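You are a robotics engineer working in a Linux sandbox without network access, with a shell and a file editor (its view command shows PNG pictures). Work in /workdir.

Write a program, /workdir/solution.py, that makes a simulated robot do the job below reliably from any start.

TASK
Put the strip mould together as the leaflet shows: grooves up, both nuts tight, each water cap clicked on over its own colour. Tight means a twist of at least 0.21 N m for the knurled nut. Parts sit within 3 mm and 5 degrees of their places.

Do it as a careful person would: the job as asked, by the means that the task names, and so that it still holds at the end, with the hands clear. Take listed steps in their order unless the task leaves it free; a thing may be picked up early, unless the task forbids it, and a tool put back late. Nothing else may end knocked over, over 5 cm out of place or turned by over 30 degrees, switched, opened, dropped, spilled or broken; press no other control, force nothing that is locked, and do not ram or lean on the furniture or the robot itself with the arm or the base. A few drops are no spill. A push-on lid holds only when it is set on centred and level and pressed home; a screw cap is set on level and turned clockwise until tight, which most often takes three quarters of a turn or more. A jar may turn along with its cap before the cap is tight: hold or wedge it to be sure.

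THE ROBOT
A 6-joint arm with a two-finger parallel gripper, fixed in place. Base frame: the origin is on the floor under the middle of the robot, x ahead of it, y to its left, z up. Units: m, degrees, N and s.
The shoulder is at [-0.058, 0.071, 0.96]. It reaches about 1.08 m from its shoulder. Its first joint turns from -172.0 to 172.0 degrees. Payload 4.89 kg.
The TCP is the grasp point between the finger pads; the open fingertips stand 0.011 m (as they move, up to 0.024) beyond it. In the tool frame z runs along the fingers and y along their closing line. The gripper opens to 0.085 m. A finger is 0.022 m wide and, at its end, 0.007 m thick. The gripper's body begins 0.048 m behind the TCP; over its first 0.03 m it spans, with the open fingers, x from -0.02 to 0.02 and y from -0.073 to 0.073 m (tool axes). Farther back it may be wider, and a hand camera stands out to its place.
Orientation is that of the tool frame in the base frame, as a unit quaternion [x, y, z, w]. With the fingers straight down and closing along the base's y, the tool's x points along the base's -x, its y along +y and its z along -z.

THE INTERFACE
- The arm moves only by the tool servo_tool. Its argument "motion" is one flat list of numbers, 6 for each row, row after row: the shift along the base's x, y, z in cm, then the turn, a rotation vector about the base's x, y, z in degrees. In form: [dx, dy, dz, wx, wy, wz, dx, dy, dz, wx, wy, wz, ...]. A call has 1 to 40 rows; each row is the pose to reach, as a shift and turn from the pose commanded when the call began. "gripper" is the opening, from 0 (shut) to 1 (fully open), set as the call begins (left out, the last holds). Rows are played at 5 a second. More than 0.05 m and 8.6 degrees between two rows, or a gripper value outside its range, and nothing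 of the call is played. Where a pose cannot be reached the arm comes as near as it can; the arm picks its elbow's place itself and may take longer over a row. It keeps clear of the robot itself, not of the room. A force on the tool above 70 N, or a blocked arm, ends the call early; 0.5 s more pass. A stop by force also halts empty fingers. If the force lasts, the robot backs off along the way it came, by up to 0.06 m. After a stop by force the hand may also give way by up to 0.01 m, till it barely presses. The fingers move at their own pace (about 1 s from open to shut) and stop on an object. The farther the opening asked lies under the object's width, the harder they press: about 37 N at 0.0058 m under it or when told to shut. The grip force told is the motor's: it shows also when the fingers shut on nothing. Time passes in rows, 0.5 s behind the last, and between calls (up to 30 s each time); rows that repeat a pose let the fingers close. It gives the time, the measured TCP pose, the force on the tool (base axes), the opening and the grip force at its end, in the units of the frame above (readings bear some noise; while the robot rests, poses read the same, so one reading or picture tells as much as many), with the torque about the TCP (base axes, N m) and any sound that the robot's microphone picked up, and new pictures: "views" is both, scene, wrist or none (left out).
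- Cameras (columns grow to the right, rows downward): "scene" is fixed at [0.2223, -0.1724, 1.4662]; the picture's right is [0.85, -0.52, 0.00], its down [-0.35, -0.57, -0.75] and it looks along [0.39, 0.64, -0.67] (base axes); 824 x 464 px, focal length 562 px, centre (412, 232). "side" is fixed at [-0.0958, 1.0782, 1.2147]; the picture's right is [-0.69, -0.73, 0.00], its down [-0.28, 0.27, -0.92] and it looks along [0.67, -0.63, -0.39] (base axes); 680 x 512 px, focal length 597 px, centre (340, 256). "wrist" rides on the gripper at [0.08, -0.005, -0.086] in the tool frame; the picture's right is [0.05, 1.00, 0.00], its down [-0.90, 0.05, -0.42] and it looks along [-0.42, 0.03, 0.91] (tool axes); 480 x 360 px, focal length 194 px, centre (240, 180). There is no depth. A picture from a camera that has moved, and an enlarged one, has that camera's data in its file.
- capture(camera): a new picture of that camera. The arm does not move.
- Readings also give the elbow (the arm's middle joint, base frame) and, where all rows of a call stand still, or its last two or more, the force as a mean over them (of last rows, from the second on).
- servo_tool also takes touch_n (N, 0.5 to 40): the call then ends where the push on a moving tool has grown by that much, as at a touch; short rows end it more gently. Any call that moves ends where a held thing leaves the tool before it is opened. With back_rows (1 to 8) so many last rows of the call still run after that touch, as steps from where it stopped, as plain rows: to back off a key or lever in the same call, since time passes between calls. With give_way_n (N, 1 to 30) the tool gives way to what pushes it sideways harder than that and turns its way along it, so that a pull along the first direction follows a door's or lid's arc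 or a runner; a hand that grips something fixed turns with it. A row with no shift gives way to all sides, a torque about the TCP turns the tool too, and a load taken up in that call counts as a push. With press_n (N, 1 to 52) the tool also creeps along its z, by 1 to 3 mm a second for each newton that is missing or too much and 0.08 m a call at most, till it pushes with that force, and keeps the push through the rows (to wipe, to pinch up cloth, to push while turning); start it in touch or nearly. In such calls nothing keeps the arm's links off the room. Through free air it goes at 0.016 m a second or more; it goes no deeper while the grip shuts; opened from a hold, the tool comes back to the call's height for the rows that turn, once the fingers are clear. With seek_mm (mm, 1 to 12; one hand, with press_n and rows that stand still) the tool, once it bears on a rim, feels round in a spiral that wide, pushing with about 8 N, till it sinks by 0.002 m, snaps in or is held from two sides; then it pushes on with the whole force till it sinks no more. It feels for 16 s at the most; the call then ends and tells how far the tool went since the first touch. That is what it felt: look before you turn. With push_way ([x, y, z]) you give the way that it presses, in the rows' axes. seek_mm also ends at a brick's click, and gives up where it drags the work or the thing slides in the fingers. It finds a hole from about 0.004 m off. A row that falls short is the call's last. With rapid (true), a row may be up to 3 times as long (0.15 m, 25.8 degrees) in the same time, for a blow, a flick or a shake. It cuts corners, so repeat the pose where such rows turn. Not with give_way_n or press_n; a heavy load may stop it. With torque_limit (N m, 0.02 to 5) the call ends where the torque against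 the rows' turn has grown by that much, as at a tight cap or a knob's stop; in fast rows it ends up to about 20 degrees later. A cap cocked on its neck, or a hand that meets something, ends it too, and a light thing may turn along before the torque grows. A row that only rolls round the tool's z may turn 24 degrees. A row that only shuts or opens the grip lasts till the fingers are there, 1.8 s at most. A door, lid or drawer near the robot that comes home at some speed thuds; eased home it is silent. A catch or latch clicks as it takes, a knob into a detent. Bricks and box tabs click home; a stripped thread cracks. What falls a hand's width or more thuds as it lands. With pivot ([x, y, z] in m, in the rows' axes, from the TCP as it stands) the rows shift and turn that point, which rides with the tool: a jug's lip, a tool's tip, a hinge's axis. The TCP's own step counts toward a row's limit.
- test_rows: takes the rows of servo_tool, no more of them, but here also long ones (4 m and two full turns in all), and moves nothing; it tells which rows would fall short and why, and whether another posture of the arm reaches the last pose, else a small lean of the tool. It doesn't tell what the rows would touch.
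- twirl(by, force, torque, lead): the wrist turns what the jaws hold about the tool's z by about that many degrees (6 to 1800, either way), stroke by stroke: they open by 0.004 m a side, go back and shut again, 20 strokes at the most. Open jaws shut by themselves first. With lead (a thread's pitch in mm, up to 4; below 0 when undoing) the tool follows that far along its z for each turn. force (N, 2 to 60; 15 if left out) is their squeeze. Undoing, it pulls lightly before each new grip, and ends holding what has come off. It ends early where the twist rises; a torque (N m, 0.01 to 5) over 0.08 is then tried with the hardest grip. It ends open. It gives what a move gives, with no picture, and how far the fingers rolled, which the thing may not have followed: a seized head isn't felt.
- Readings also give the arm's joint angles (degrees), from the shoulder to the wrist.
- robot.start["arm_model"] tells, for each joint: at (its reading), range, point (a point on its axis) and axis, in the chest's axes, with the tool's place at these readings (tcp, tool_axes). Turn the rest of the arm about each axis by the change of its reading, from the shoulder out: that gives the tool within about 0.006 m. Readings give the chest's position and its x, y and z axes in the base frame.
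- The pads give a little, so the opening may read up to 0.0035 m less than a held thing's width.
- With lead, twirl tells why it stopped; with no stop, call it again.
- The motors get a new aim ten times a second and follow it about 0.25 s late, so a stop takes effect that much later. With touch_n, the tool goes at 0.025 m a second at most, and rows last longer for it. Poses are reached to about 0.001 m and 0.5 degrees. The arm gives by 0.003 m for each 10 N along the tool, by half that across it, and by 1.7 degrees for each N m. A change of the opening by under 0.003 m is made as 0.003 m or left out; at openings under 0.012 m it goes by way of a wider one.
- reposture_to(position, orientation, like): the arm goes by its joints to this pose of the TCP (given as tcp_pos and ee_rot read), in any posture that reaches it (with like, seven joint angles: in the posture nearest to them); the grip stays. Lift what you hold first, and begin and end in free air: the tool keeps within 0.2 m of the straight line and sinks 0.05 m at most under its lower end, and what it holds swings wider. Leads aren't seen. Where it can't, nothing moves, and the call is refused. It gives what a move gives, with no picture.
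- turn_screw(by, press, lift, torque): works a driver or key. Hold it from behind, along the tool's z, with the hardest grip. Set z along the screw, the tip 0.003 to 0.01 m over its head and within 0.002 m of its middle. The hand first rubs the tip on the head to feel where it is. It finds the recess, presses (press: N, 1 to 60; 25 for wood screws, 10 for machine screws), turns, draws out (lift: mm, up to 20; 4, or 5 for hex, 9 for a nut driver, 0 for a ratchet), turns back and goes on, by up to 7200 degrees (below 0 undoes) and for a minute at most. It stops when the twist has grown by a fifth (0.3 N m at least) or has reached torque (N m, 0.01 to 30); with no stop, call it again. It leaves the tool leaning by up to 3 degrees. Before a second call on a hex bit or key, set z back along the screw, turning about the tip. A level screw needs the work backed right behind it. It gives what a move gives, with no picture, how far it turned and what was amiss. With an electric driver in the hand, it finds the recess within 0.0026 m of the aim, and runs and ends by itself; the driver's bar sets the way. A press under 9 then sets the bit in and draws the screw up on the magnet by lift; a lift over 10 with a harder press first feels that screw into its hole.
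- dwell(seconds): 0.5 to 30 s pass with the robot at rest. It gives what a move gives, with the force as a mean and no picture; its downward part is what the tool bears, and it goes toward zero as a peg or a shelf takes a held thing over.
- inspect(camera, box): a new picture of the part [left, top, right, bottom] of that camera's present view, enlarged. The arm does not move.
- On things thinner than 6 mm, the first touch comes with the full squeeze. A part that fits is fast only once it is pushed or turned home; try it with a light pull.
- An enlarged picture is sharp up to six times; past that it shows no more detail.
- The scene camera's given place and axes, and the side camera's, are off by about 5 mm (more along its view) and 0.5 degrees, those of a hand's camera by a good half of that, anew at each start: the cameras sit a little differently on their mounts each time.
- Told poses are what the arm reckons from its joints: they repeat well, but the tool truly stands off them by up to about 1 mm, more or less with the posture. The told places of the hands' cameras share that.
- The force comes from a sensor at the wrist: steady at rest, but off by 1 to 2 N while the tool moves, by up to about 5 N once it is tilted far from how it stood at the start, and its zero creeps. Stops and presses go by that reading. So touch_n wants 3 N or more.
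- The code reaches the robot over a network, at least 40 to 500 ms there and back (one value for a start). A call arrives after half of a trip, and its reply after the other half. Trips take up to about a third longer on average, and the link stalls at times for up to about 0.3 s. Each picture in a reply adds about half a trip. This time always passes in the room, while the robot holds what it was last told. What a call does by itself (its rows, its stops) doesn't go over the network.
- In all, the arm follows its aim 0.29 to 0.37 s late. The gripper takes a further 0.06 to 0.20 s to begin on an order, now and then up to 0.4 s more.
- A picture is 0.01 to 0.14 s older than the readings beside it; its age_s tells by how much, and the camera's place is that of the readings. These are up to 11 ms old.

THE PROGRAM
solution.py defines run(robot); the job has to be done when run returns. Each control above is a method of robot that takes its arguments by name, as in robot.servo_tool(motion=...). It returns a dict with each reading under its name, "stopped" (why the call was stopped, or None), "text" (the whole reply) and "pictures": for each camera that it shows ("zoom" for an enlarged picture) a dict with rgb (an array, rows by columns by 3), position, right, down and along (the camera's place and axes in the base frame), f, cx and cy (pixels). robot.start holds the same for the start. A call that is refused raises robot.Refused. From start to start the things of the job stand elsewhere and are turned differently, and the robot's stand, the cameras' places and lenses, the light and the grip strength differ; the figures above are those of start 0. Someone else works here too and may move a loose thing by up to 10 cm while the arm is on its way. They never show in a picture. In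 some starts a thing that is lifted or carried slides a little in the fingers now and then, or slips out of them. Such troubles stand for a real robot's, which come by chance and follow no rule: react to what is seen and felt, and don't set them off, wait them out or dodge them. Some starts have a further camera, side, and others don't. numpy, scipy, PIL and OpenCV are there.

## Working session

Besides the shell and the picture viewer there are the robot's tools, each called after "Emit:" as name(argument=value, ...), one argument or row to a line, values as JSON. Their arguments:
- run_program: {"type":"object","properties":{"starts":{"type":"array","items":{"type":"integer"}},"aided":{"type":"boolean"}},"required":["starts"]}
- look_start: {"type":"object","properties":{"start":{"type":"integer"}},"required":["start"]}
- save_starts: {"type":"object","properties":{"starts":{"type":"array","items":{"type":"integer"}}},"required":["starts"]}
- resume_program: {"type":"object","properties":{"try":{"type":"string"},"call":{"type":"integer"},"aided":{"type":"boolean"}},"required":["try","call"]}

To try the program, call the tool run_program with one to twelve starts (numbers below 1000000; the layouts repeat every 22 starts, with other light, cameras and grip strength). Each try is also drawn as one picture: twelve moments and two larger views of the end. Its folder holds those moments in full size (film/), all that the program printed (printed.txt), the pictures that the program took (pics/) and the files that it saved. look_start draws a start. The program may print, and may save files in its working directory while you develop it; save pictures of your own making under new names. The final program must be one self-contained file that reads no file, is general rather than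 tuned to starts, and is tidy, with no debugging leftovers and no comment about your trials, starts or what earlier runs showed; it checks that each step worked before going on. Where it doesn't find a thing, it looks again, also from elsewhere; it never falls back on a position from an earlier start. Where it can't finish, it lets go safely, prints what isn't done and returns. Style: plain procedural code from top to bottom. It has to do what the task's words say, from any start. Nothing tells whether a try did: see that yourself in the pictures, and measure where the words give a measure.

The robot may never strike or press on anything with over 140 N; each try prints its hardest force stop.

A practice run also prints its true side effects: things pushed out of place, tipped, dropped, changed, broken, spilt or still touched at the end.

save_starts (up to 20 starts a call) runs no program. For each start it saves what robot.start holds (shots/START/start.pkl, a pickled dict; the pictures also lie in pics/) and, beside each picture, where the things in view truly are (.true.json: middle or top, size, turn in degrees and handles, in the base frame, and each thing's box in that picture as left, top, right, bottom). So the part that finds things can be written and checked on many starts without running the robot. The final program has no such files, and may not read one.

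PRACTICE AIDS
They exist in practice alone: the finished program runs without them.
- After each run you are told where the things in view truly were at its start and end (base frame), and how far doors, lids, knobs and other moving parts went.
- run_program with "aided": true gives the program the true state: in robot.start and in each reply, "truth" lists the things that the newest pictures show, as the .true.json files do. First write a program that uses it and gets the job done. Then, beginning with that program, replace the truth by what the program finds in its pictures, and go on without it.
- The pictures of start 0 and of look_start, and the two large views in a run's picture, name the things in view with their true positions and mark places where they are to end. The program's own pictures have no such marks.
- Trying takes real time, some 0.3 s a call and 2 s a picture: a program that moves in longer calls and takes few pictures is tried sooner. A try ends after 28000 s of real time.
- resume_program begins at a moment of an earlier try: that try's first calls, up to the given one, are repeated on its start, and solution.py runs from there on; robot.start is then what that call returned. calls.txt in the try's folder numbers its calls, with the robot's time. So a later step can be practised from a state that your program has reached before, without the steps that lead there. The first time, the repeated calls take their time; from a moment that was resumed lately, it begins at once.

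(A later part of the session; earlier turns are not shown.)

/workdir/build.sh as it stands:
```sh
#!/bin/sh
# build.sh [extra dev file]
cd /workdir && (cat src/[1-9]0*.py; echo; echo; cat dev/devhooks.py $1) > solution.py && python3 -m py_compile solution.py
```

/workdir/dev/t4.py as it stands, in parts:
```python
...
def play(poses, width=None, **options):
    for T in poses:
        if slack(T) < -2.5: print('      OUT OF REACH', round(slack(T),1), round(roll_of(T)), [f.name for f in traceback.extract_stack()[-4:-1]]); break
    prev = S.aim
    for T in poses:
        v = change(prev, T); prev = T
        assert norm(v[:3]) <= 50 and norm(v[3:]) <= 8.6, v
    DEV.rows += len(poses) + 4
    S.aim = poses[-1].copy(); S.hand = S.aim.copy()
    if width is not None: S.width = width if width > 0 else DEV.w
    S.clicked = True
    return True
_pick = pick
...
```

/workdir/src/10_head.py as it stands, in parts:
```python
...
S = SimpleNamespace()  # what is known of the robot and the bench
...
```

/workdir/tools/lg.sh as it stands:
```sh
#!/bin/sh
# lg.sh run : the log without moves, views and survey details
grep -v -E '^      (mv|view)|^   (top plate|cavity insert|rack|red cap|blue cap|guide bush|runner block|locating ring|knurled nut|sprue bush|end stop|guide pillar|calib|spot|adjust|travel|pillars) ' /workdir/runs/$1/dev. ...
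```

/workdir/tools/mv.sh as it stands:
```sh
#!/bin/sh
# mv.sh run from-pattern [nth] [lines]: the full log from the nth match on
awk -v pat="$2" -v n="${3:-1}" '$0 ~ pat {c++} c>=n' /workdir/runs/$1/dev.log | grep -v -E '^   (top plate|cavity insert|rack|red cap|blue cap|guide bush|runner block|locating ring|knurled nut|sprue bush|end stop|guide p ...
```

```bash
cd /workdir && sed -i 's/    S.clicked = True\n    return True/X/' dev/t4.py && python3 - <<'EOF'
s=open('/workdir/dev/t4.py').read()
s=s.replace("    S.clicked = True\n","    S.clicked = True; S.force = np.zeros(3)\n")
open('/workdir/dev/t4.py','w').write(s)
EOF
(time python3 dev/t4.py 0 1 2 3 4 5 6) > /tmp/o1 2>&1 & (time python3 dev/t4.py 7 8 10 12 15 17) > /tmp/o2 2>&1; wait; cat /tmp/o1 /tmp/o2
```

```text
LAYOUT 0
   cavity insert time 7.5
    bring cavity insert -24 [0. 0. 0.] -2.0 4 -131.26 [-247.  -46.] [-201.  -95.]
    plan 12 6.71
    plan 6 15.19
    plan 6 10.84
    bring knurled nut 32 [0. 0. 0.] 4.0 4 -7.61 [-283.   36.] [-185.  -79.]
    bring red cap -32 [0. 0. 0.] -4.0 4 160.42 [-311.  -16.] [-217. -111.]
   red cap time 5.0
  rows 2303
LAYOUT 1
   cavity insert time 6.6
    bring locating ring 40 [0. 0. 0.] 9.0 4 9.92 [-311.  131.] [-217.    1.]
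   locating ring time 4.1
   red cap time 4.5
  rows 2081
LAYOUT 2
   cavity insert time 6.7
    bring cavity insert -40 [12. -1. 10.] -9.0 4 -146.09 [-395.   54.] [-281.  -63.]
  rows 2118
LAYOUT 3
   cavity insert time 6.8
    bring end stop 24 [0. 0. 0.] 2.0 4 14.66 [-429.   31.] [-361.  -46.]
  rows 2055
LAYOUT 4
   cavity insert time 6.3
    plan 12 8.87
  rows 2020
LAYOUT 5
    plan 6 12.04
   cavity insert time 7.7
    bring cavity insert -40 [12.  1. 10.] -9.0 4 -141.09 [-318.  -58.] [-201. -175.]
    bring end stop 8 [0. 0. 0.] 0.0 4 5.38 [-209.  -80.] [-201. -175.]
    bring end stop -32 [0. 0. 0.] -0.0 4 -147.08 [-239.   -1.] [-201. -175.]
    plan 6 15.15
    plan 6 10.82
    bring guide bush 16 [0. 0. 0.] 1.0 4 -62.95 [233. 258.] [295. 241.]
    plan 6 14.83
  rows 2367
LAYOUT 6
   cavity insert time 6.4
    plan 6 8.95
    bring end stop -8 [0. 0. 0.] -0.0 4 -162.51 [-313.   51.] [-265.   17.]
    bring guide bush -24 [0. 0. 0.] -2.0 4 -162.36 [-329.  104.] [-249.   33.]
    bring knurled nut 32 [0. 0. 0.] 0.0 4 3.76 [-379.  126.] [-265.   17.]
  rows 2347

real	4m6.084s
user	3m59.217s
sys	0m0.143s
LAYOUT 7
   cavity insert time 8.0
    bring cavity insert -24 [0. 0. 0.] -2.0 4 -144.97 [-274.   26.] [-217.  -47.]
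    bring end stop 24 [0. 0. 0.] 2.0 4 -14.78 [-354.  -19.] [-249.  -79.]
    plan 6 4.69
    bring knurled nut 24 [0. 0. 0.] 2.0 4 -58.61 [257. 186.] [327. 177.]
  rows 2335
LAYOUT 8
   cavity insert time 8.1
    bring cavity insert -16 [ 7. -3.  2.] -2.0 4 -102.03 [-393. -125.] [-313. -127.]
   cavity insert time 4.4
  TROUBLE end stop [110.   0.] the end stop cannot be gripped ['put_in', 'bring_round']
  rows 2005
LAYOUT 10
   cavity insert time 7.2
    plan 12 14.78
  rows 2021
LAYOUT 12
   cavity insert time 5.5
    bring cavity insert -16 [0. 0. 0.] -1.0 4 -149.25 [-275.   65.] [-217.   17.]
    bring end stop -8 [0. 0. 0.] -0.0 4 155.4 [-422. -102.] [-345. -111.]
    plan 6 -0.59
    bring end stop -24 [0. 0. 0.] -2.0 4 -150.89 [-429.  -48.] [-329.  -79.]
    plan -6 7.4
    plan 6 14.66
  rows 2392
LAYOUT 15
   cavity insert time 6.0
    bring end stop 40 [0. 0. 0.] 6.0 4 7.73 [-298.  167.] [-233.   17.]
  rows 2085
LAYOUT 17
    bring runner block -24 [0. 0. 0.] -2.0 4 144.33 [-420.  -69.] [-185.  -63.]
   cavity insert time 5.9
    bring cavity insert 24 [0. 0. 0.] 2.0 4 14.65 [-319.   36.] [-265.  -47.]
    bring blue cap 24 [0. 0. 0.] 2.0 4 -62.36 [232. 164.] [279.  33.]
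   blue cap time 6.3
  rows 2257

real	3m17.186s
user	3m14.027s
sys	0m0.166s
```

```bash
cd /workdir && ./build.sh
```

```text
(no output)
```

Emit:
run_program(
  starts=[9,11,13,14,16,18,19,20,21,34,37,39],
)

```text
start 9: the program ran to its end; ended at 1367 s after 508 calls; force stops 0; side effects: none; picture: runs/014_start9/film.png
truly, at the start (base frame, m): mould base middle [0.652, 0.332, 0.77], turned -99.0 degrees; guide pillar middle [0.646, 0.108, 0.774], turned -91.0 degrees; cavity insert middle [0.629, 0.545, 0.752], turned 0.0 degrees; end stop middle [0.54, 0.601, 0.752], turned 60.0 degrees; guide bush middle [0.639, 0.009, 0.751], turned 96.0 degrees; guide pillar middle [0.692, 0.107, 0.774], turned -91.0 degrees; cavity insert middle [0.758, 0.672, 0.752], turned 52.0 degrees; end stop middle [0.572, 0.704, 0.752], turned -165.0 degrees; guide bush middle [0.442, 0.117, 0.751], turned -100.0 degrees; runner block middle [0.642, 0.635, 0.752], turned -126.0 degrees; top plate middle [0.53, 0.371, 0.747], turned -93.0 degrees; sprue bush middle [0.807, 0.029, 0.752], turned -45.0 degrees; locating ring middle [0.725, 0.014, 0.745], turned 78.0 degrees; knurled nut middle [0.463, 0.067, 0.748], turned 8.0 degrees; knurled nut middle [0.536, 0.072, 0.748], turned -1.0 degrees; blue water cap middle [0.547, 0.119, 0.75], turned -98.0 degrees
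truly, at the end (base frame, m): mould base middle [0.653, 0.332, 0.77], turned -100.0 degrees; guide pillar middle [0.646, 0.2, 0.778], turned -85.0 degrees; cavity insert middle [0.686, 0.327, 0.76], turned 80.0 degrees; end stop middle [0.686, 0.439, 0.76], turned 80.0 degrees; guide bush middle [0.689, 0.46, 0.782], turned 125.0 degrees; guide pillar middle [0.689, 0.46, 0.778], turned -70.0 degrees; cavity insert middle [0.648, 0.333, 0.76], turned 81.0 degrees; end stop middle [0.649, 0.221, 0.76], turned -99.0 degrees; guide bush middle [0.646, 0.2, 0.782], turned -85.0 degrees; runner block middle [0.667, 0.33, 0.76], turned -99.0 degrees; top plate middle [0.668, 0.33, 0.777], turned -99.0 degrees; sprue bush middle [0.668, 0.33, 0.783], turned -15.0 degrees; locating ring middle [0.668, 0.33, 0.788], turned 108.0 degrees; knurled nut middle [0.678, 0.392, 0.791], turned 52.0 degrees; knurled nut middle [0.657, 0.268, 0.791], turned 26.0 degrees; blue water cap middle [0.602, 0.284, 0.769], turned -98.0 degrees

start 11: the program ran to its end; ended at 1191 s after 557 calls; force stops 0; side effects: none; picture: runs/014_start11/film.png
truly, at the start (base frame, m): mould base middle [0.724, 0.336, 0.767], turned -89.0 degrees; guide pillar middle [0.698, 0.134, 0.771], turned -89.0 degrees; cavity insert middle [0.566, 0.752, 0.749], turned 180.0 degrees; end stop middle [0.616, 0.679, 0.749], turned -90.0 degrees; guide bush middle [0.582, 0.048, 0.748], turned -67.0 degrees; guide pillar middle [0.745, 0.136, 0.771], turned -89.0 degrees; cavity insert middle [0.681, 0.59, 0.749], turned 3.0 degrees; end stop middle [0.546, 0.297, 0.749], turned -177.0 degrees; guide bush middle [0.749, -0.029, 0.748], turned -43.0 degrees; runner block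 middle [0.831, 0.65, 0.749], turned 139.0 degrees; top plate middle [0.61, 0.395, 0.744], turned -85.0 degrees; sprue bush middle [0.57, 0.2, 0.749], turned 158.0 degrees; locating ring middle [0.642, 0.067, 0.743], turned -165.0 degrees; knurled nut middle [0.866, 0.049, 0.746], turned -160.0 degrees; knurled nut middle [0.533, 0.127, 0.746], turned 159.0 degrees; blue water cap middle [0.523, 0.365, 0.747], turned 12.0 degrees
truly, at the end (base frame, m): mould base middle [0.724, 0.336, 0.767], turned -89.0 degrees; guide pillar middle [0.743, 0.203, 0.775], turned -89.0 degrees; cavity insert middle [0.72, 0.336, 0.757], turned -89.0 degrees; end stop middle [0.742, 0.224, 0.757], turned -89.0 degrees; guide bush middle [0.742, 0.203, 0.78], turned -52.0 degrees; guide pillar middle [0.737, 0.47, 0.775], turned -59.0 degrees; cavity insert middle [0.76, 0.337, 0.757], turned 91.0 degrees; end stop middle [0.738, 0.448, 0.757], turned -89.0 degrees; guide bush middle [0.738, 0.47, 0.78], turned 2.0 degrees; runner block middle [0.74, 0.336, 0.757], turned -89.0 degrees; top plate middle [0.74, 0.336, 0.775], turned -89.0 degrees; sprue bush middle [0.74, 0.336, 0.781], turned 173.0 degrees; locating ring middle [0.74, 0.336, 0.786], turned -120.0 degrees; knurled nut middle [0.741, 0.272, 0.789], turned 155.0 degrees; knurled nut middle [0.739, 0.4, 0.789], turned 94.0 degrees; blue water cap middle [0.68, 0.448, 0.766], turned -3.0 degrees

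start 13: the program ran to its end; ended at 1083 s after 501 calls; force stops 0; side effects: none; picture: runs/014_start13/film.png
truly, at the start (base frame, m): mould base middle [0.561, -0.197, 0.766], turned -85.0 degrees; guide pillar middle [0.537, -0.414, 0.77], turned 15.0 degrees; cavity insert middle [0.504, 0.012, 0.749], turned -12.0 degrees; end stop middle [0.535, -0.474, 0.749], turned 103.0 degrees; guide bush middle [0.728, 0.082, 0.748], turned -180.0 degrees; guide pillar middle [0.578, -0.429, 0.77], turned 27.0 degrees; cavity insert middle [0.539, 0.176, 0.749], turned -178.0 degrees; end stop middle [0.631, -0.557, 0.749], turned 74.0 degrees; guide bush middle [0.327, -0.49, 0.748], turned 159.0 degrees; runner block middle [0.398, -0.456, 0.749], turned -52.0 degrees; top plate middle [0.434, -0.198, 0.744], turned -95.0 degrees; sprue bush middle [0.651, -0.442, 0.749], turned 114.0 degrees; locating ring middle [0.737, -0.526, 0.742], turned 70.0 degrees; knurled nut middle [0.625, 0.094, 0.745], turned -169.0 degrees; knurled nut middle [0.516, -0.567, 0.745], turned -175.0 degrees; blue water cap middle [0.413, -0.51, 0.747], turned -86.0 degrees
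truly, at the end (base frame, m): mould base middle [0.561, -0.197, 0.766], turned -85.0 degrees; guide pillar middle [0.586, -0.325, 0.774], turned 25.0 degrees; cavity insert middle [0.556, -0.198, 0.757], turned -85.0 degrees; end stop middle [0.584, -0.304, 0.757], turned 95.0 degrees; guide bush middle [0.586, -0.324, 0.778], turned 165.0 degrees; guide pillar middle [0.565, -0.068, 0.774], turned 52.0 degrees; cavity insert middle [0.594, -0.194, 0.757], turned 95.0 degrees; end stop middle [0.567, -0.088, 0.757], turned 94.0 degrees; guide bush middle [0.565, -0.068, 0.778], turned -156.0 degrees; runner block middle [0.576, -0.196, 0.757], turned -85.0 degrees; top plate middle [0.575, -0.196, 0.773], turned -86.0 degrees; sprue bush middle [0.575, -0.196, 0.779], turned 159.0 degrees; locating ring middle [0.575, -0.196, 0.784], turned 70.0 degrees; knurled nut middle [0.58, -0.257, 0.787], turned -120.0 degrees; knurled nut middle [0.571, -0.135, 0.787], turned -71.0 degrees; blue water cap middle [0.511, -0.092, 0.765], turned -26.0 degrees

start 14: the program ran to its end; ended at 1412 s after 571 calls; force stops 0; side effects: none; picture: runs/014_start14/film.png
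truly, at the start (base frame, m): mould base middle [0.807, 0.356, 0.775], turned -105.0 degrees; guide pillar middle [0.762, 0.145, 0.779], turned 33.0 degrees; cavity insert middle [0.808, 0.695, 0.757], turned -174.0 degrees; end stop middle [0.931, 0.584, 0.757], turned 77.0 degrees; guide bush middle [0.552, 0.055, 0.756], turned -92.0 degrees; guide pillar middle [0.806, 0.143, 0.779], turned -124.0 degrees; cavity insert middle [0.75, 0.567, 0.757], turned 1.0 degrees; end stop middle [0.593, 0.173, 0.757], turned 124.0 degrees; guide bush middle [0.828, 0.082, 0.756], turned -58.0 degrees; runner block middle [0.844, 0.624, 0.757], turned 170.0 degrees; top plate middle [0.659, 0.39, 0.752], turned -100.0 degrees; sprue bush middle [0.763, 0.056, 0.757], turned -107.0 degrees; locating ring middle [0.655, 0.06, 0.751], turned -91.0 degrees; knurled nut middle [0.988, 0.028, 0.754], turned -62.0 degrees; knurled nut middle [0.678, 0.652, 0.754], turned -131.0 degrees; blue water cap middle [0.675, -0.019, 0.756], turned 149.0 degrees
truly, at the end (base frame, m): mould base middle [0.807, 0.356, 0.775], turned -105.0 degrees; guide pillar middle [0.789, 0.229, 0.783], turned 36.0 degrees; cavity insert middle [0.804, 0.357, 0.765], turned -105.0 degrees; end stop middle [0.794, 0.248, 0.765], turned 76.0 degrees; guide bush middle [0.789, 0.229, 0.787], turned -76.0 degrees; guide pillar middle [0.855, 0.477, 0.783], turned -92.0 degrees; cavity insert middle [0.84, 0.348, 0.765], turned 75.0 degrees; end stop middle [0.85, 0.457, 0.765], turned -105.0 degrees; guide bush middle [0.855, 0.477, 0.787], turned -42.0 degrees; runner block middle [0.822, 0.353, 0.765], turned -105.0 degrees; top plate middle [0.822, 0.353, 0.782], turned -105.0 degrees; sprue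 bush middle [0.822, 0.353, 0.788], turned 17.0 degrees; locating ring middle [0.877, 0.287, 0.751], turned 157.0 degrees; knurled nut middle [0.806, 0.293, 0.795], turned -33.0 degrees; knurled nut middle [0.838, 0.412, 0.795], turned -157.0 degrees; blue water cap middle [0.754, 0.314, 0.773], turned 178.0 degrees

start 16: the program ran to its end; ended at 1273 s after 742 calls; force stops 0; side effects: none; picture: runs/014_start16/film.png
truly, at the start (base frame, m): mould base middle [0.616, 0.363, 0.766], turned -84.0 degrees; guide pillar middle [0.632, 0.147, 0.77], turned 149.0 degrees; cavity insert middle [0.517, 0.548, 0.749], turned -7.0 degrees; end stop middle [0.425, 0.488, 0.749], turned 51.0 degrees; guide bush middle [0.525, 0.198, 0.748], turned 122.0 degrees; guide pillar middle [0.673, 0.133, 0.77], turned 93.0 degrees; cavity insert middle [0.617, 0.609, 0.749], turned 3.0 degrees; end stop middle [0.467, 0.646, 0.749], turned 26.0 degrees; guide bush middle [0.443, 0.017, 0.748], turned 180.0 degrees; runner block middle [0.613, 0.037, 0.749], turned -144.0 degrees; top plate middle [0.479, 0.383, 0.744], turned -101.0 degrees; sprue bush middle [0.525, 0.121, 0.749], turned 80.0 degrees; locating ring middle [0.795, 0.054, 0.743], turned -85.0 degrees; knurled nut middle [0.462, 0.178, 0.746], turned -126.0 degrees; knurled nut middle [0.67, 0.0, 0.746], turned 7.0 degrees; blue water cap middle [0.504, 0.758, 0.747], turned -37.0 degrees
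truly, at the end (base frame, m): mould base middle [0.616, 0.363, 0.766], turned -84.0 degrees; guide pillar middle [0.644, 0.239, 0.774], turned 159.0 degrees; cavity insert middle [0.612, 0.362, 0.757], turned 96.0 degrees; end stop middle [0.642, 0.259, 0.757], turned 96.0 degrees; guide bush middle [0.616, 0.489, 0.778], turned 152.0 degrees; guide pillar middle [0.616, 0.489, 0.774], turned 133.0 degrees; cavity insert middle [0.649, 0.366, 0.757], turned 96.0 degrees; end stop middle [0.619, 0.469, 0.757], turned 96.0 degrees; guide bush middle [0.644, 0.239, 0.778], turned -151.0 degrees; runner block middle [0.631, 0.364, 0.757], turned -84.0 degrees; top plate middle [0.631, 0.364, 0.773], turned -84.0 degrees; sprue bush middle [0.63, 0.364, 0.779], turned 108.0 degrees; locating ring middle [0.63, 0.364, 0.783], turned -39.0 degrees; knurled nut middle [0.637, 0.305, 0.786], turned -46.0 degrees; knurled nut middle [0.624, 0.424, 0.786], turned 70.0 degrees; blue water cap middle [0.565, 0.464, 0.765], turned -67.0 degrees

start 18: the program ran to its end; ended at 1298 s after 611 calls; force stops 0; side effects: none; picture: runs/014_start18/film.png
truly, at the start (base frame, m): mould base middle [0.742, 0.31, 0.771], turned -93.0 degrees; guide pillar middle [0.716, 0.083, 0.775], turned -94.0 degrees; cavity insert middle [0.671, 0.504, 0.752], turned -5.0 degrees; end stop middle [0.772, 0.616, 0.752], turned 122.0 degrees; guide bush middle [0.617, -0.093, 0.751], turned 173.0 degrees; guide pillar middle [0.763, 0.08, 0.775], turned -94.0 degrees; cavity insert middle [0.654, 0.551, 0.752], turned -4.0 degrees; end stop middle [0.624, 0.672, 0.752], turned -16.0 degrees; guide bush middle [0.806, 0.001, 0.751], turned -136.0 degrees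; runner block middle [0.755, 0.728, 0.752], turned 1.0 degrees; top plate middle [0.613, 0.297, 0.747], turned 86.0 degrees; sprue bush middle [0.886, -0.06, 0.752], turned 178.0 degrees; locating ring middle [0.536, -0.061, 0.745], turned 84.0 degrees; knurled nut middle [0.656, 0.014, 0.748], turned 46.0 degrees; knurled nut middle [0.781, -0.082, 0.748], turned 68.0 degrees; blue water cap middle [0.602, 0.081, 0.75], turned -85.0 degrees
truly, at the end (base frame, m): mould base middle [0.742, 0.31, 0.771], turned -93.0 degrees; guide pillar middle [0.75, 0.171, 0.779], turned -94.0 degrees; cavity insert middle [0.778, 0.308, 0.761], turned 87.0 degrees; end stop middle [0.752, 0.193, 0.761], turned -93.0 degrees; guide bush middle [0.766, 0.447, 0.784], turned -139.0 degrees; guide pillar middle [0.766, 0.447, 0.779], turned -63.0 degrees; cavity insert middle [0.738, 0.311, 0.761], turned 87.0 degrees; end stop middle [0.765, 0.425, 0.761], turned 86.0 degrees; guide bush middle [0.75, 0.171, 0.784], turned -137.0 degrees; runner block middle [0.758, 0.309, 0.761], turned 87.0 degrees; top plate middle [0.758, 0.309, 0.779], turned 87.0 degrees; sprue bush middle [0.758, 0.309, 0.785], turned -152.0 degrees; locating ring middle [0.758, 0.309, 0.79], turned 116.0 degrees; knurled nut middle [0.754, 0.244, 0.793], turned 168.0 degrees; knurled nut middle [0.762, 0.375, 0.793], turned -177.0 degrees; blue water cap middle [0.705, 0.429, 0.769], turned -55.0 degrees

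start 19: the program ran to its end; ended at 1276 s after 544 calls; force stops 0; side effects: none; picture: runs/014_start19/film.png
truly, at the start (base frame, m): mould base middle [0.701, 0.49, 0.774], turned -97.0 degrees; guide pillar middle [0.726, 0.217, 0.778], turned 157.0 degrees; cavity insert middle [0.668, 0.696, 0.755], turned 15.0 degrees; end stop middle [0.675, 0.834, 0.755], turned 75.0 degrees; guide bush middle [0.515, 0.697, 0.754], turned -5.0 degrees; guide pillar middle [0.772, 0.205, 0.778], turned -168.0 degrees; cavity insert middle [0.576, 0.831, 0.755], turned -114.0 degrees; end stop middle [0.544, 0.171, 0.755], turned -62.0 degrees; guide bush middle [0.611, 0.153, 0.754], turned 12.0 degrees; runner block middle [0.49, 0.532, 0.755], turned 91.0 degrees; top plate middle [0.57, 0.481, 0.75], turned -87.0 degrees; sprue bush middle [0.588, 0.29, 0.755], turned 169.0 degrees; locating ring middle [0.845, 0.122, 0.748], turned -51.0 degrees; knurled nut middle [0.835, 0.237, 0.752], turned 176.0 degrees; knurled nut middle [0.668, 0.167, 0.752], turned 111.0 degrees; blue water cap middle [0.679, 0.099, 0.753], turned 19.0 degrees
truly, at the end (base frame, m): mould base middle [0.701, 0.49, 0.774], turned -97.0 degrees; guide pillar middle [0.701, 0.353, 0.782], turned -180.0 degrees; cavity insert middle [0.737, 0.486, 0.764], turned 83.0 degrees; end stop middle [0.704, 0.375, 0.764], turned 83.0 degrees; guide bush middle [0.733, 0.624, 0.787], turned -20.0 degrees; guide pillar middle [0.733, 0.624, 0.782], turned -131.0 degrees; cavity insert middle [0.697, 0.49, 0.764], turned -97.0 degrees; end stop middle [0.73, 0.602, 0.764], turned 83.0 degrees; guide bush middle [0.701, 0.353, 0.787], turned 28.0 degrees; runner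 block middle [0.717, 0.489, 0.764], turned 83.0 degrees; top plate middle [0.717, 0.488, 0.781], turned -97.0 degrees; sprue bush middle [0.717, 0.488, 0.788], turned -176.0 degrees; locating ring middle [0.717, 0.488, 0.792], turned -21.0 degrees; knurled nut middle [0.71, 0.424, 0.796], turned -37.0 degrees; knurled nut middle [0.724, 0.553, 0.796], turned -175.0 degrees; blue water cap middle [0.652, 0.438, 0.772], turned 49.0 degrees

start 20: the program ran to its end; ended at 1080 s after 509 calls; force stops 0; side effects: none; picture: runs/014_start20/film.png
truly, at the start (base frame, m): mould base middle [0.668, 0.336, 0.777], turned -90.0 degrees; guide pillar middle [0.634, 0.127, 0.781], turned -52.0 degrees; cavity insert middle [0.439, 0.456, 0.759], turned -95.0 degrees; end stop middle [0.626, 0.533, 0.759], turned -91.0 degrees; guide bush middle [0.527, 0.055, 0.758], turned -49.0 degrees; guide pillar middle [0.681, 0.133, 0.781], turned -103.0 degrees; cavity insert middle [0.721, 0.641, 0.759], turned -167.0 degrees; end stop middle [0.536, -0.019, 0.759], turned -69.0 degrees; guide bush middle [0.438, 0.045, 0.758], turned 39.0 degrees; runner block middle [0.805, 0.033, 0.759], turned -72.0 degrees; top plate middle [0.542, 0.334, 0.753], turned -83.0 degrees; sprue bush middle [0.471, 0.286, 0.759], turned 77.0 degrees; locating ring middle [0.494, 0.13, 0.752], turned 102.0 degrees; knurled nut middle [0.474, 0.388, 0.755], turned 61.0 degrees; knurled nut middle [0.614, 0.044, 0.755], turned 74.0 degrees; blue water cap middle [0.489, 0.577, 0.757], turned -175.0 degrees
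truly, at the end (base frame, m): mould base middle [0.669, 0.336, 0.777], turned -90.0 degrees; guide pillar middle [0.684, 0.2, 0.785], turned -59.0 degrees; cavity insert middle [0.704, 0.336, 0.767], turned -90.0 degrees; end stop middle [0.684, 0.222, 0.767], turned -90.0 degrees; guide bush middle [0.684, 0.201, 0.79], turned -34.0 degrees; guide pillar middle [0.685, 0.472, 0.785], turned -80.0 degrees; cavity insert middle [0.664, 0.337, 0.767], turned -90.0 degrees; end stop middle [0.685, 0.45, 0.767], turned 90.0 degrees; guide bush middle [0.685, 0.472, 0.79], turned 83.0 degrees; runner block middle [0.684, 0.336, 0.767], turned -90.0 degrees; top plate middle [0.685, 0.336, 0.785], turned -90.0 degrees; sprue bush middle [0.684, 0.336, 0.791], turned 77.0 degrees; locating ring middle [0.684, 0.336, 0.796], turned 117.0 degrees; knurled nut middle [0.684, 0.401, 0.799], turned -101.0 degrees; knurled nut middle [0.684, 0.271, 0.799], turned -33.0 degrees; blue water cap middle [0.625, 0.279, 0.776], turned 155.0 degrees

start 21: the program ran to its end; ended at 1094 s after 661 calls; force stops 0; side effects: none; picture: runs/014_start21/film.png
truly, at the start (base frame, m): mould base middle [0.784, 0.241, 0.768], turned -88.0 degrees; guide pillar middle [0.766, 0.03, 0.771], turned -112.0 degrees; cavity insert middle [0.702, 0.444, 0.751], turned -11.0 degrees; end stop middle [0.615, 0.6, 0.751], turned -102.0 degrees; guide bush middle [0.572, 0.222, 0.75], turned 8.0 degrees; guide pillar middle [0.806, 0.014, 0.771], turned -112.0 degrees; cavity insert middle [0.893, 0.53, 0.751], turned 14.0 degrees; end stop middle [0.839, 0.616, 0.751], turned -129.0 degrees; guide bush middle [0.865, -0.123, 0.75], turned 53.0 degrees; runner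 block middle [0.74, 0.565, 0.751], turned 70.0 degrees; top plate middle [0.658, 0.215, 0.746], turned -99.0 degrees; sprue bush middle [0.977, -0.1, 0.751], turned -34.0 degrees; locating ring middle [0.623, -0.028, 0.745], turned 89.0 degrees; knurled nut middle [0.902, -0.072, 0.747], turned 142.0 degrees; knurled nut middle [0.602, 0.035, 0.747], turned -56.0 degrees; blue water cap middle [0.565, 0.163, 0.749], turned 62.0 degrees
truly, at the end (base frame, m): mould base middle [0.784, 0.241, 0.768], turned -88.0 degrees; guide pillar middle [0.794, 0.366, 0.775], turned -88.0 degrees; cavity insert middle [0.817, 0.242, 0.758], turned 92.0 degrees; end stop middle [0.795, 0.346, 0.758], turned -88.0 degrees; guide bush middle [0.803, 0.117, 0.78], turned -8.0 degrees; guide pillar middle [0.803, 0.117, 0.775], turned -103.0 degrees; cavity insert middle [0.78, 0.241, 0.758], turned 92.0 degrees; end stop middle [0.802, 0.138, 0.758], turned 92.0 degrees; guide bush middle [0.794, 0.366, 0.779], turned 83.0 degrees; runner block middle [0.799, 0.242, 0.758], turned 92.0 degrees; top plate middle [0.799, 0.242, 0.775], turned -88.0 degrees; sprue bush middle [0.799, 0.242, 0.78], turned -15.0 degrees; locating ring middle [0.798, 0.242, 0.785], turned 105.0 degrees; knurled nut middle [0.902, -0.072, 0.747], turned 142.0 degrees; knurled nut middle [0.797, 0.301, 0.788], turned -27.0 degrees; blue water cap middle [0.565, 0.163, 0.749], turned 62.0 degrees
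Not done: knurled nut, blue cap, red cap, blue cap, red cap

start 34: the program did not end by itself; ended at 153 s after 213 calls; force stops 0; side effects: none; picture: runs/014_start34/film.png
truly, at the start (base frame, m): mould base middle [0.676, 0.466, 0.759], turned -74.0 degrees; guide pillar middle [0.704, 0.259, 0.763], turned 33.0 degrees; cavity insert middle [0.605, 0.657, 0.742], turned 5.0 degrees; end stop middle [0.478, 0.848, 0.742], turned -10.0 degrees; guide bush middle [0.852, 0.206, 0.741], turned 49.0 degrees; guide pillar middle [0.748, 0.258, 0.763], turned 38.0 degrees; cavity insert middle [0.678, 0.753, 0.742], turned 13.0 degrees; end stop middle [0.527, 0.869, 0.742], turned 26.0 degrees; guide bush middle [0.72, 0.196, 0.741], turned 6.0 degrees; runner block middle [0.913, 0.148, 0.742], turned 117.0 degrees; top plate middle [0.546, 0.408, 0.737], turned -80.0 degrees; sprue bush middle [0.786, 0.158, 0.742], turned -147.0 degrees; locating ring middle [0.555, 0.213, 0.736], turned -11.0 degrees; knurled nut middle [0.514, 0.177, 0.739], turned -87.0 degrees; knurled nut middle [0.546, 0.111, 0.739], turned 45.0 degrees; blue water cap middle [0.512, 0.804, 0.74], turned -60.0 degrees
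truly, at the end (base frame, m): mould base middle [0.676, 0.466, 0.759], turned -74.0 degrees; guide pillar middle [0.704, 0.259, 0.763], turned 33.0 degrees; cavity insert middle [0.532, 0.612, 0.742], turned 5.0 degrees; end stop middle [0.478, 0.848, 0.742], turned -10.0 degrees; guide bush middle [0.852, 0.206, 0.741], turned 49.0 degrees; guide pillar middle [0.748, 0.258, 0.763], turned 38.0 degrees; cavity insert middle [0.678, 0.753, 0.742], turned 13.0 degrees; end stop middle [0.527, 0.869, 0.742], turned 26.0 degrees; guide bush middle [0.72, 0.196, 0.741], turned 6.0 degrees; runner block middle [0.69, 0.47, 0.75], turned 106.0 degrees; top plate middle [0.546, 0.408, 0.737], turned -80.0 degrees; sprue bush middle [0.786, 0.158, 0.742], turned -147.0 degrees; locating ring middle [0.555, 0.213, 0.736], turned -11.0 degrees; knurled nut middle [0.514, 0.177, 0.739], turned -87.0 degrees; knurled nut middle [0.546, 0.111, 0.739], turned 45.0 degrees; blue water cap middle [0.512, 0.804, 0.74], turned -60.0 degrees

start 37: the program ran to its end; ended at 650 s after 436 calls; force stops 0; side effects: end stop is still touched; picture: runs/014_start37/film.png
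truly, at the start (base frame, m): mould base middle [0.732, 0.312, 0.772], turned -90.0 degrees; guide pillar middle [0.71, 0.086, 0.776], turned -95.0 degrees; cavity insert middle [0.696, 0.508, 0.754], turned -6.0 degrees; end stop middle [0.912, 0.611, 0.754], turned -160.0 degrees; guide bush middle [0.613, 0.128, 0.753], turned 148.0 degrees; guide pillar middle [0.755, 0.082, 0.776], turned -95.0 degrees; cavity insert middle [0.774, 0.548, 0.754], turned 0.0 degrees; end stop middle [0.532, 0.467, 0.754], turned 40.0 degrees; guide bush middle [0.517, 0.184, 0.753], turned -128.0 degrees; runner block middle [0.531, 0.364, 0.754], turned 159.0 degrees; top plate middle [0.601, 0.313, 0.749], turned -95.0 degrees; sprue bush middle [0.843, 0.012, 0.754], turned -53.0 degrees; locating ring middle [0.526, 0.124, 0.748], turned 79.0 degrees; knurled nut middle [0.658, -0.013, 0.751], turned 97.0 degrees; knurled nut middle [0.523, -0.052, 0.751], turned 121.0 degrees; blue water cap middle [0.553, 0.405, 0.752], turned -62.0 degrees
truly, at the end (base frame, m): mould base middle [0.732, 0.312, 0.772], turned -90.0 degrees; guide pillar middle [0.71, 0.086, 0.776], turned -95.0 degrees; cavity insert middle [0.728, 0.312, 0.762], turned 90.0 degrees; end stop middle [0.76, 0.547, 0.785], turned 140.0 degrees; guide bush middle [0.613, 0.128, 0.753], turned 148.0 degrees; guide pillar middle [0.755, 0.082, 0.776], turned -95.0 degrees; cavity insert middle [0.767, 0.312, 0.762], turned 90.0 degrees; end stop middle [0.746, 0.422, 0.762], turned 90.0 degrees; guide bush middle [0.517, 0.184, 0.753], turned -128.0 degrees; runner block middle [0.747, 0.312, 0.762], turned -89.0 degrees; top plate middle [0.601, 0.313, 0.749], turned -95.0 degrees; sprue bush middle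 [0.843, 0.012, 0.754], turned -53.0 degrees; locating ring middle [0.526, 0.124, 0.748], turned 79.0 degrees; knurled nut middle [0.658, -0.013, 0.751], turned 97.0 degrees; knurled nut middle [0.523, -0.052, 0.751], turned 121.0 degrees; blue water cap middle [0.553, 0.405, 0.752], turned -62.0 degrees
Not done: end stop, guide pillar, guide pillar, top plate, guide bush, guide bush, sprue bush, locating ring, knurled nut, knurled nut, blue cap, red cap, blue cap, red cap

start 39: the program ran to its end; ended at 1151 s after 548 calls; force stops 0; side effects: none; picture: runs/014_start39/film.png
truly, at the start (base frame, m): mould base middle [0.669, 0.445, 0.77], turned -86.0 degrees; guide pillar middle [0.659, 0.248, 0.774], turned -85.0 degrees; cavity insert middle [0.525, 0.652, 0.753], turned 20.0 degrees; end stop middle [0.559, 0.743, 0.753], turned -158.0 degrees; guide bush middle [0.488, 0.184, 0.752], turned 38.0 degrees; guide pillar middle [0.703, 0.252, 0.774], turned -85.0 degrees; cavity insert middle [0.697, 0.767, 0.753], turned 28.0 degrees; end stop middle [0.662, 0.653, 0.753], turned 89.0 degrees; guide bush middle [0.708, 0.201, 0.752], turned -87.0 degrees; runner block middle [0.585, 0.861, 0.753], turned 85.0 degrees; top plate middle [0.487, 0.444, 0.748], turned -91.0 degrees; sprue bush middle [0.547, 0.172, 0.753], turned -147.0 degrees; locating ring middle [0.789, 0.167, 0.747], turned -4.0 degrees; knurled nut middle [0.539, 0.232, 0.749], turned -141.0 degrees; knurled nut middle [0.551, 0.119, 0.749], turned -116.0 degrees; blue water cap middle [0.468, 0.123, 0.751], turned -37.0 degrees
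truly, at the end (base frame, m): mould base middle [0.669, 0.445, 0.77], turned -86.0 degrees; guide pillar middle [0.692, 0.318, 0.778], turned -71.0 degrees; cavity insert middle [0.702, 0.447, 0.761], turned 94.0 degrees; end stop middle [0.676, 0.553, 0.761], turned -86.0 degrees; guide bush middle [0.674, 0.573, 0.782], turned 68.0 degrees; guide pillar middle [0.675, 0.573, 0.778], turned -49.0 degrees; cavity insert middle [0.665, 0.444, 0.761], turned 94.0 degrees; end stop middle [0.691, 0.339, 0.761], turned 94.0 degrees; guide bush middle [0.692, 0.318, 0.782], turned -147.0 degrees; runner block middle [0.684, 0.446, 0.761], turned 94.0 degrees; top plate middle [0.683, 0.446, 0.777], turned -86.0 degrees; sprue bush middle [0.683, 0.446, 0.783], turned -116.0 degrees; locating ring middle [0.684, 0.446, 0.788], turned 26.0 degrees; knurled nut middle [0.688, 0.385, 0.791], turned -17.0 degrees; knurled nut middle [0.679, 0.506, 0.791], turned 27.0 degrees; blue water cap middle [0.621, 0.55, 0.769], turned -22.0 degrees
```

```bash
cd /workdir; for k in 9 11 13 14 16 18 19 20 21 34 37 39; do echo "--- $k"; tools/lg.sh 014_start$k | grep -B1 -E "TROUBLE|STOCK lacking \{'" | cut -c1-150; done; cat runs/014_start34/printed.txt | tail -20; tools/mv.sh 014_start14 '===== locating' 1 60 | cut -c1-210
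```

```text
--- 9
--- 11
--- 13
--- 14
--- 16
 LOWERED end stop (-2.4, 0) [ 1.03 0.32 10.54 0.04 -0.06 0.27] 10.537
TROUBLE the end stop does not go in
--
 there knurled nut 0.487 [0.05 0.22 0. 0. 0. 0. ]
TROUBLE the fingers did not shut on the knurled nut
--- 18
 grip -1.158 [-0.27 -0.27 0.32 0.02 0.11 0.21]
TROUBLE the arm was stopped on its way
--- 19
--- 20
--- 21
 grip -0.154 [-0.94 0.37 0.44 -0.23 -0.03 -0.05]
TROUBLE the arm was stopped on its way
--
 plan 0 7.225
TROUBLE there is no clear way
--
 plan 0 7.26
TROUBLE there is no clear way
--
 plan 0 7.418
TROUBLE there is no clear way
--- 34
 there cavity insert 0.626 [-0.06 0.19 0. 0. 0. 0.04]
TROUBLE the fingers did not shut on the cavity insert
--- 37
 grip -0.1 [ 0.04 -0. -0.28 -0.11 -0. -0.01]
TROUBLE the arm was stopped on its way
--
 grip -0.1 [ 0.09 0.25 0.22 -0.11 0.11 -0.04]
TROUBLE the arm was stopped on its way
--
 load end stop 0.488 [-0.06 0.03 -0.03 0.14 0.05 0.08] 0.892 [ 2.26 0.11 0.92 -0.1 19.69 -0.05]
TROUBLE the end stop met something
===== end stop [110. 0.]
TROUBLE there is no free spot on the bench
===== end stop [110. 0.]
TROUBLE there is no free spot on the bench
--- 39
===== locating ring [0. 0.]
 plan 0 9.951
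 travel height 110.0 stops 1 1
 mv t=534 n=15 {'gripper': 0.606} p [326.2 -85.2 74. ] err [-0.17 -0.14 0.08 0.08 0.14 -0.04] F [-0.2 -0.1 0.7] T [-0.02 -0.01 0.03] w 51.2 g 0
 view 82 (360, 480) f 586
 there locating ring 0.684 [-0.6 0.34 0. 0. 0. 0. ]
 mv t=538 n=11 {'touch_n': 6} p [325.7 -85.1 23.9] err [-0.14 -0.32 -0.02 -0.03 0.11 -0.04] F [-0.4 -0.2 1. ] T [ 0.01 -0.06 0.02] w 51.2 g 0
 mv t=540 n=1 {'gripper': 0.0} p [325.8 -85.1 24. ] err [-0.02 -0.39 0.08 -0.03 0.11 -0.04] F [-0.3 0. 1.2] T [-0.01 -0.07 0.01] w 39.6 g 20
 view 83 (360, 480) f 782
 there locating ring 0.503 [-0.33 -0.05 0. 0. 0. 0. ]
 grip 0.158 [-0.41 0.33 0.08 0.11 0. -0.04]
 mv t=541 n=2 {} p [325.5 -85. 31.5] err [-0.26 -0.23 -0.42 -0.03 0.11 -0.04] F [-0.5 -0.2 0.1] T [ 0.03 -0.06 0.01] w 39.6 g 21
 travel height 84.279 stops 1 2
 mv t=546 n=18 {} p [ 0.5 -0.5 84. ] err [-0.01 -0.3 -0.3 0.16 -0.06 0.09] F [-0.8 -0.2 0. ] T [ 0.05 -0.11 0. ] w 39.6 g 21
 view 84 (360, 480) f 586
 load locating ring 0.543 [-0.23 0.15 -0.02 -0.35 -0.07 -0. ] 0.555 [-0.05 0.14 -0.26 -0.11 -0.2 -0. ]
 view 85 (720, 960) f 586
 base 0.61 [0.06 0.04 0.08 0. 0. 0.01]
 mv t=549 n=1 {} p [ 0.3 -0.1 78.8] err [-0.37 0.2 -0.49 0.04 0.28 0.09] F [-0.4 -0.4 0.3] T [ 0.02 -0.05 0.01] w 39.6 g 20
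 mv t=551 n=8 {'touch_n': 10} p [ 0.4 0.2 65.4] err [-0.26 0.54 1.97 -0.19 -0.06 0.2 ] F [ 0.3 -0.6 3.9] T [-0.01 0.02 0.06] w 39.6 g 21
 LOWERED locating ring (0, 0) [-0.26 0.54 -0.03 -0.19 -0.06 0.2 ] -0.03
 mv t=553 n=1 {'gripper': 0.56} p [ 0.4 0.3 63.3] err [-0.19 0.66 -0.13 -0.19 -0.06 0.2 ] F [-0.3 -0.3 1.1] T [ 0.04 -0.06 0.02] w 47.6 g 0
 mv t=555 n=5 {} p [ 0.3 -0. 107.9] err [-0.1 0.33 -0.52 -0.07 -0.02 0.19] F [-0.2 -0.4 -0.7] T [ 0.04 -0.03 0.04] w 48.0 g 0
 view 86 (360, 480) f 782
 seated locating ring 0.705 [-0.18 0.04 -0.11 0. 0. 0. ]
===== knurled nut [-61. 0.]
 plan 0 12.689
 travel height 110.0 stops 1 1
 mv t=560 n=15 {'gripper': 0.483} p [-253.2 -216. 77.3] err [-0.19 -0.18 -0.17 0.18 0.14 -0.02] F [-0.3 -0.4 0.2] T [ 0.03 -0.07 -0.01] w 40.8 g 0
 view 87 (360, 480) f 782
 there knurled nut 0.462 [ 0.15 -0.19 0. 0. 0. 0. ]
 mv t=563 n=10 {'touch_n': 6} p [-253.2 -216.1 27. ] err [-0.41 -0.12 -0.47 0.18 0.14 -0.02] F [-0.5 -0. 0.8] T [-0. -0.07 0.04] w 40.8 g 0
 mv t=564 n=1 {'gripper': 0.0} p [-253.2 -216.1 27.1] err [-0.41 -0.12 -0.37 0.25 0.05 -0.02] F [-0.3 -0.1 1.2] T [ 0.05 -0.06 0.02] w 29.6 g 20
 view 88 (360, 480) f 782
 there knurled nut 0.486 [-0.29 -0.21 0. 0. 0. 0. ]
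 grip 0.614 [ 0.23 0.35 -0.37 -0.19 0.17 -0.02]
 mv t=566 n=2 {} p [-253. -215.9 35.3] err [-0.13 0.06 -0.15 0.17 0.14 -0.02] F [-0.1 -0.1 0.2] T [ 0.01 -0.02 0.02] w 29.6 g 20
 travel height 91.33 stops 1 1
 mv t=570 n=15 {} p [-61. 0.4 91.2] err [ 0.07 0.19 -0.15 0.06 -0.04 0.06] F [ 0. 0.1 -0.5] T [-0.02 -0.01 0. ] w 29.6 g 21
 view 89 (360, 480) f 586
 load knurled nut 0.531 [ 0.71 -0.09 0.01 0.89 0.05 -0. ] 0.628 [0.71 0. 0.35 0.46 1.45 0. ]
 view 90 (720, 960) f 586
 base 0.662 [ 0.07 -0.29 -0.01 0. 0. 0.02]
 mv t=572 n=1 {} p [-61.4 0.9 87. ] err [-0.28 -0.13 0.64 -0. -0.03 0.03] F [-0.8 -0.5 -0.5] T [ 0.04 -0.11 0.02] w 29.6 g 20
 mv t=575 n=10 {'touch_n': 10} p [-61.1 1.4 75.7] err [ 0. 0.36 9.14 -0. -0.03 0.03] F [-0.4 -0. -0.3] T [ 0.13 0.03 -0.04] w 29.6 g 21 stopped in row 10: TOUCH
 LOWERED knurled nut (0, 0) [ 0. 0.36 7.14 -0. -0.03 0.03] 7.139
 mv t=640 n=1 {} p [-60.8 0.6 71.6] err [0. 0. 0. 0. 0. 0.] F [-0.8 -0.1 0.8] T [ 0.03 -0.12 0.03] w 44.8 g 0 fingers rolled: 1050.0 strokes: 7
 mv t=703 n=1 {} p [-61. 0.7 68.3] err [0. 0. 0. 0. 0. 0.] F [-0.4 -0.7 0.4] T [ 0.02 -0.03 0. ] w 44.0 g 0 fingers rolled: 900.0 strokes: 6
 mv t=772 n=1 {} p [-60.4 0.2 65.3] err [0. 0. 0. 0. 0. 0.] F [-0.7 -0.7 0.2] T [ 0.06 -0.09 0. ] w 43.2 g 0 fingers rolled: 720.0 strokes: 7
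 mv t=842 n=1 {} p [-62.1 0.2 65.2] err [0. 0. 0. 0. 0. 0.] F [-0.4 -0.5 0.4] T [ 0.07 -0.06 0.03] w 44.0 g 0 fingers rolled: 900.0 strokes: 6
 mv t=915 n=1 {} p [-62. 1.5 64.9] err [0. 0. 0. 0. 0. 0.] F [ 0.1 -0.2 0.7] T [-0.03 -0.02 0.01] w 43.2 g 0 fingers rolled: 900.0 strokes: 6
 mv t=953 n=1 {} p [-61.2 0.7 65.3] err [0. 0. 0. 0. 0. 0.] F [-0.9 -0.8 1. ] T [ 0.06 -0.07 0.01] w 44.0 g 0 fingers rolled: 221.0 strokes: 4 stopped: the twist at the wrist rose to the torque asked for
 mv t=954 n=5 {} p [-61.3 1. 109.9] err [ 0.49 0.28 -0.4 0. 0. 0. ] F [-0.8 -0.4 -0.1] T [ 0.02 -0.12 0.01] w 44.0 g 0
 view 91 (360, 480) f 782
 seated knurled nut 0.542 [-0.27 0.47 0.02 0. 0. 0. ]
===== knurled nut [61. 0.]
 bring knurled nut -8 [0. 0. 0.] -0.0 4 96.128 [271. 244.] [279. 209.]
 travel height 110.0 stops 1 2
 mv t=962 n=29 {'gripper': 0.483} p [280.8 243.4 76.3] err [-0.53 -0.52 0.46 -0.08 0.17 0.22] F [-1. -0.8 1.1] T [ 0.09 -0.16 -0.01] w 40.8 g 0
 view 92 (360, 480) f 978
```

```bash
cd /workdir && tools/mv.sh 014_start14 '===== knurled' 2 200 | grep -E "view|=====|twirl|rolled|travel|heard|seated" | cut -c1-200; cat tools/views.py | head -40
```

```text
===== knurled nut [61. 0.]
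 travel height 110.0 stops 1 2
 view 92 (360, 480) f 978
 view 93 (360, 480) f 978
 travel height 53.294 stops 1 1
 view 94 (360, 480) f 782
 travel height 110.0 stops 1 1
 view 95 (360, 480) f 782
 view 96 (360, 480) f 782
 travel height 92.031 stops 2 2
 view 97 (360, 480) f 586
 view 98 (720, 960) f 586
 mv t=1067 n=1 {} p [61.3 0.4 73.6] err [0. 0. 0. 0. 0. 0.] F [ 0.2 -0.8 0.7] T [ 0.06 -0.02 0.02] w 44.8 g 0 fingers rolled: 1050.0 strokes: 7
 mv t=1130 n=1 {} p [61.5 0.5 70.4] err [0. 0. 0. 0. 0. 0.] F [-0.7 -0.5 0.3] T [ 0.05 -0.09 0.03] w 44.4 g 0 fingers rolled: 900.0 strokes: 6
 mv t=1196 n=1 {} p [61.3 0.7 67. ] err [0. 0. 0. 0. 0. 0.] F [-0.5 -1.1 0.7] T [ 0.12 -0.06 0.02] w 44.8 g 0 fingers rolled: 550.0 strokes: 7
 mv t=1238 n=1 {} p [61. 0.9 65. ] err [0. 0. 0. 0. 0. 0.] F [-0.6 -0.6 0.5] T [ 0.04 -0.08 0.01] w 43.2 g 0 fingers rolled: 417.0 strokes: 5 stopped: the twist at the wrist rose to the torque asked f
 view 99 (360, 480) f 782
 seated knurled nut 0.531 [0.07 0.1 0.04 0. 0. 0. ]
===== blue cap [-109. -55.]
 travel height 110.375 stops 1 1
 view 100 (360, 480) f 1173
 view 101 (360, 480) f 1173
 travel height 76.277 stops 2 2
 view 102 (360, 480) f 978
 view 103 (720, 960) f 586
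 mv t=1282 n=3 {} p [-108.7 -54.6 59.6] err [-0.09 0.57 13.16 0.4 0.17 0.12] F [ 4.5 -5. 25.9] T [-0.12 -0.28 0.02] w 0.0 g 11 heard: snap
 view 104 (360, 480) f 1173
 seated blue cap 0.561 [ 0. -0.17 0.1 0. 0. 0. ]
===== red cap [-54. -55.]
 travel height 116.845 stops 1 1
 view 105 (360, 480) f 1173
 view 106 (360, 480) f 1173
 travel height 75.978 stops 2 2
 view 107 (360, 480) f 978
 view 108 (720, 960) f 586
 mv t=1326 n=3 {} p [-54.6 -55.1 59.7] err [-0.3 0.08 10.88 -0.2 -0.08 -0.34] F [ 2.9 -5.5 21.2] T [-0.19 -0.24 0. ] w 0.0 g 11 heard: snap
 view 109 (360, 480) f 1173
 seated red cap 0.676 [-0.31 -0.34 0.14 0. 0. 0. ]
===== blue cap [ 54. -55.]
 travel height 116.912 stops 1 1
 view 110 (360, 480) f 978
 view 111 (360, 480) f 1173
 travel height 75.476 stops 1 1
 view 112 (360, 480) f 978
 view 113 (720, 960) f 586
 mv t=1365 n=3 {} p [ 54.7 -55.5 59.9] err [ 0.41 -0.32 5.98 0.18 0.16 0.01] F [ 2.4 -4.5 14.5] T [-0.06 -0.07 0.03] w 0.0 g 11 heard: snap
 view 114 (360, 480) f 1173
 seated blue cap 0.616 [-0.22 -0.45 0.11 0. 0. 0. ]
===== red cap [109. -55.]
 travel height 116.864 stops 1 1
 view 115 (360, 480) f 1173
 view 116 (360, 480) f 1173
 travel height 65.777 stops 1 1
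 view 117 (360, 480) f 978
 view 118 (720, 960) f 586
 mv t=1405 n=3 {} p [108.2 -55.1 59.9] err [-0.3 0.06 8.38 0.32 0.09 -0. ] F [ 1.5 -5.4 18.7] T [-0.12 -0.18 0. ] w 0.0 g 11 heard: snap
 view 119 (360, 480) f 1173
 seated red cap 0.66 [0.2 0.05 0.16 0. 0. 0. ]
 travel height 200.0 stops 1 1
import pickle, cv2, numpy as np, sys
from types import SimpleNamespace
def load_views(run):
    out = []
    with open(run + '/views.pkl', 'rb') as f:
        while True:
            try: d = pickle.load(f)
            except EOFError: break
            d['jpg'] = d['rgb']
            d['rgb'] = cv2.imdecode(d['rgb'], 1)
            out.append(SimpleNamespace(**d))
    return out
if __name__ == '__main__':
    run, out, cols, w = sys.argv[1], sys.argv[2], int(sys.argv[3]), int(sys.argv[4])
    vs = {v.n: v for v in load_views(run)}
    ims = []
    for a in sys.argv[5:]:
        for n in (range(int(a.split('-')[0]), int(a.split('-')[1]) + 1) if '-' in a else [int(a)]):
            im = vs[n].rgb[..., ::-1]
            s = min(w / im.shape[1], w * 0.75 / im.shape[0])
            im = cv2.resize(im, None, fx=s, fy=s, interpolation=cv2.INTER_AREA)
            c = np.zeros((int(w * .75) + 1, w + 1, 3), np.uint8); c[:im.shape[0], :im.shape[1]] = im
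            cv2.putText(c, str(n), (4, 16), 0, 0.6, (0, 255, 255), 2)
            ims.append(c)
    while len(ims) % cols: ims.append(0 * ims[0])
    cv2.imwrite(out, np.vstack([np.hstack(ims[i:i + cols]) for i in range(0, len(ims), cols)]))
```

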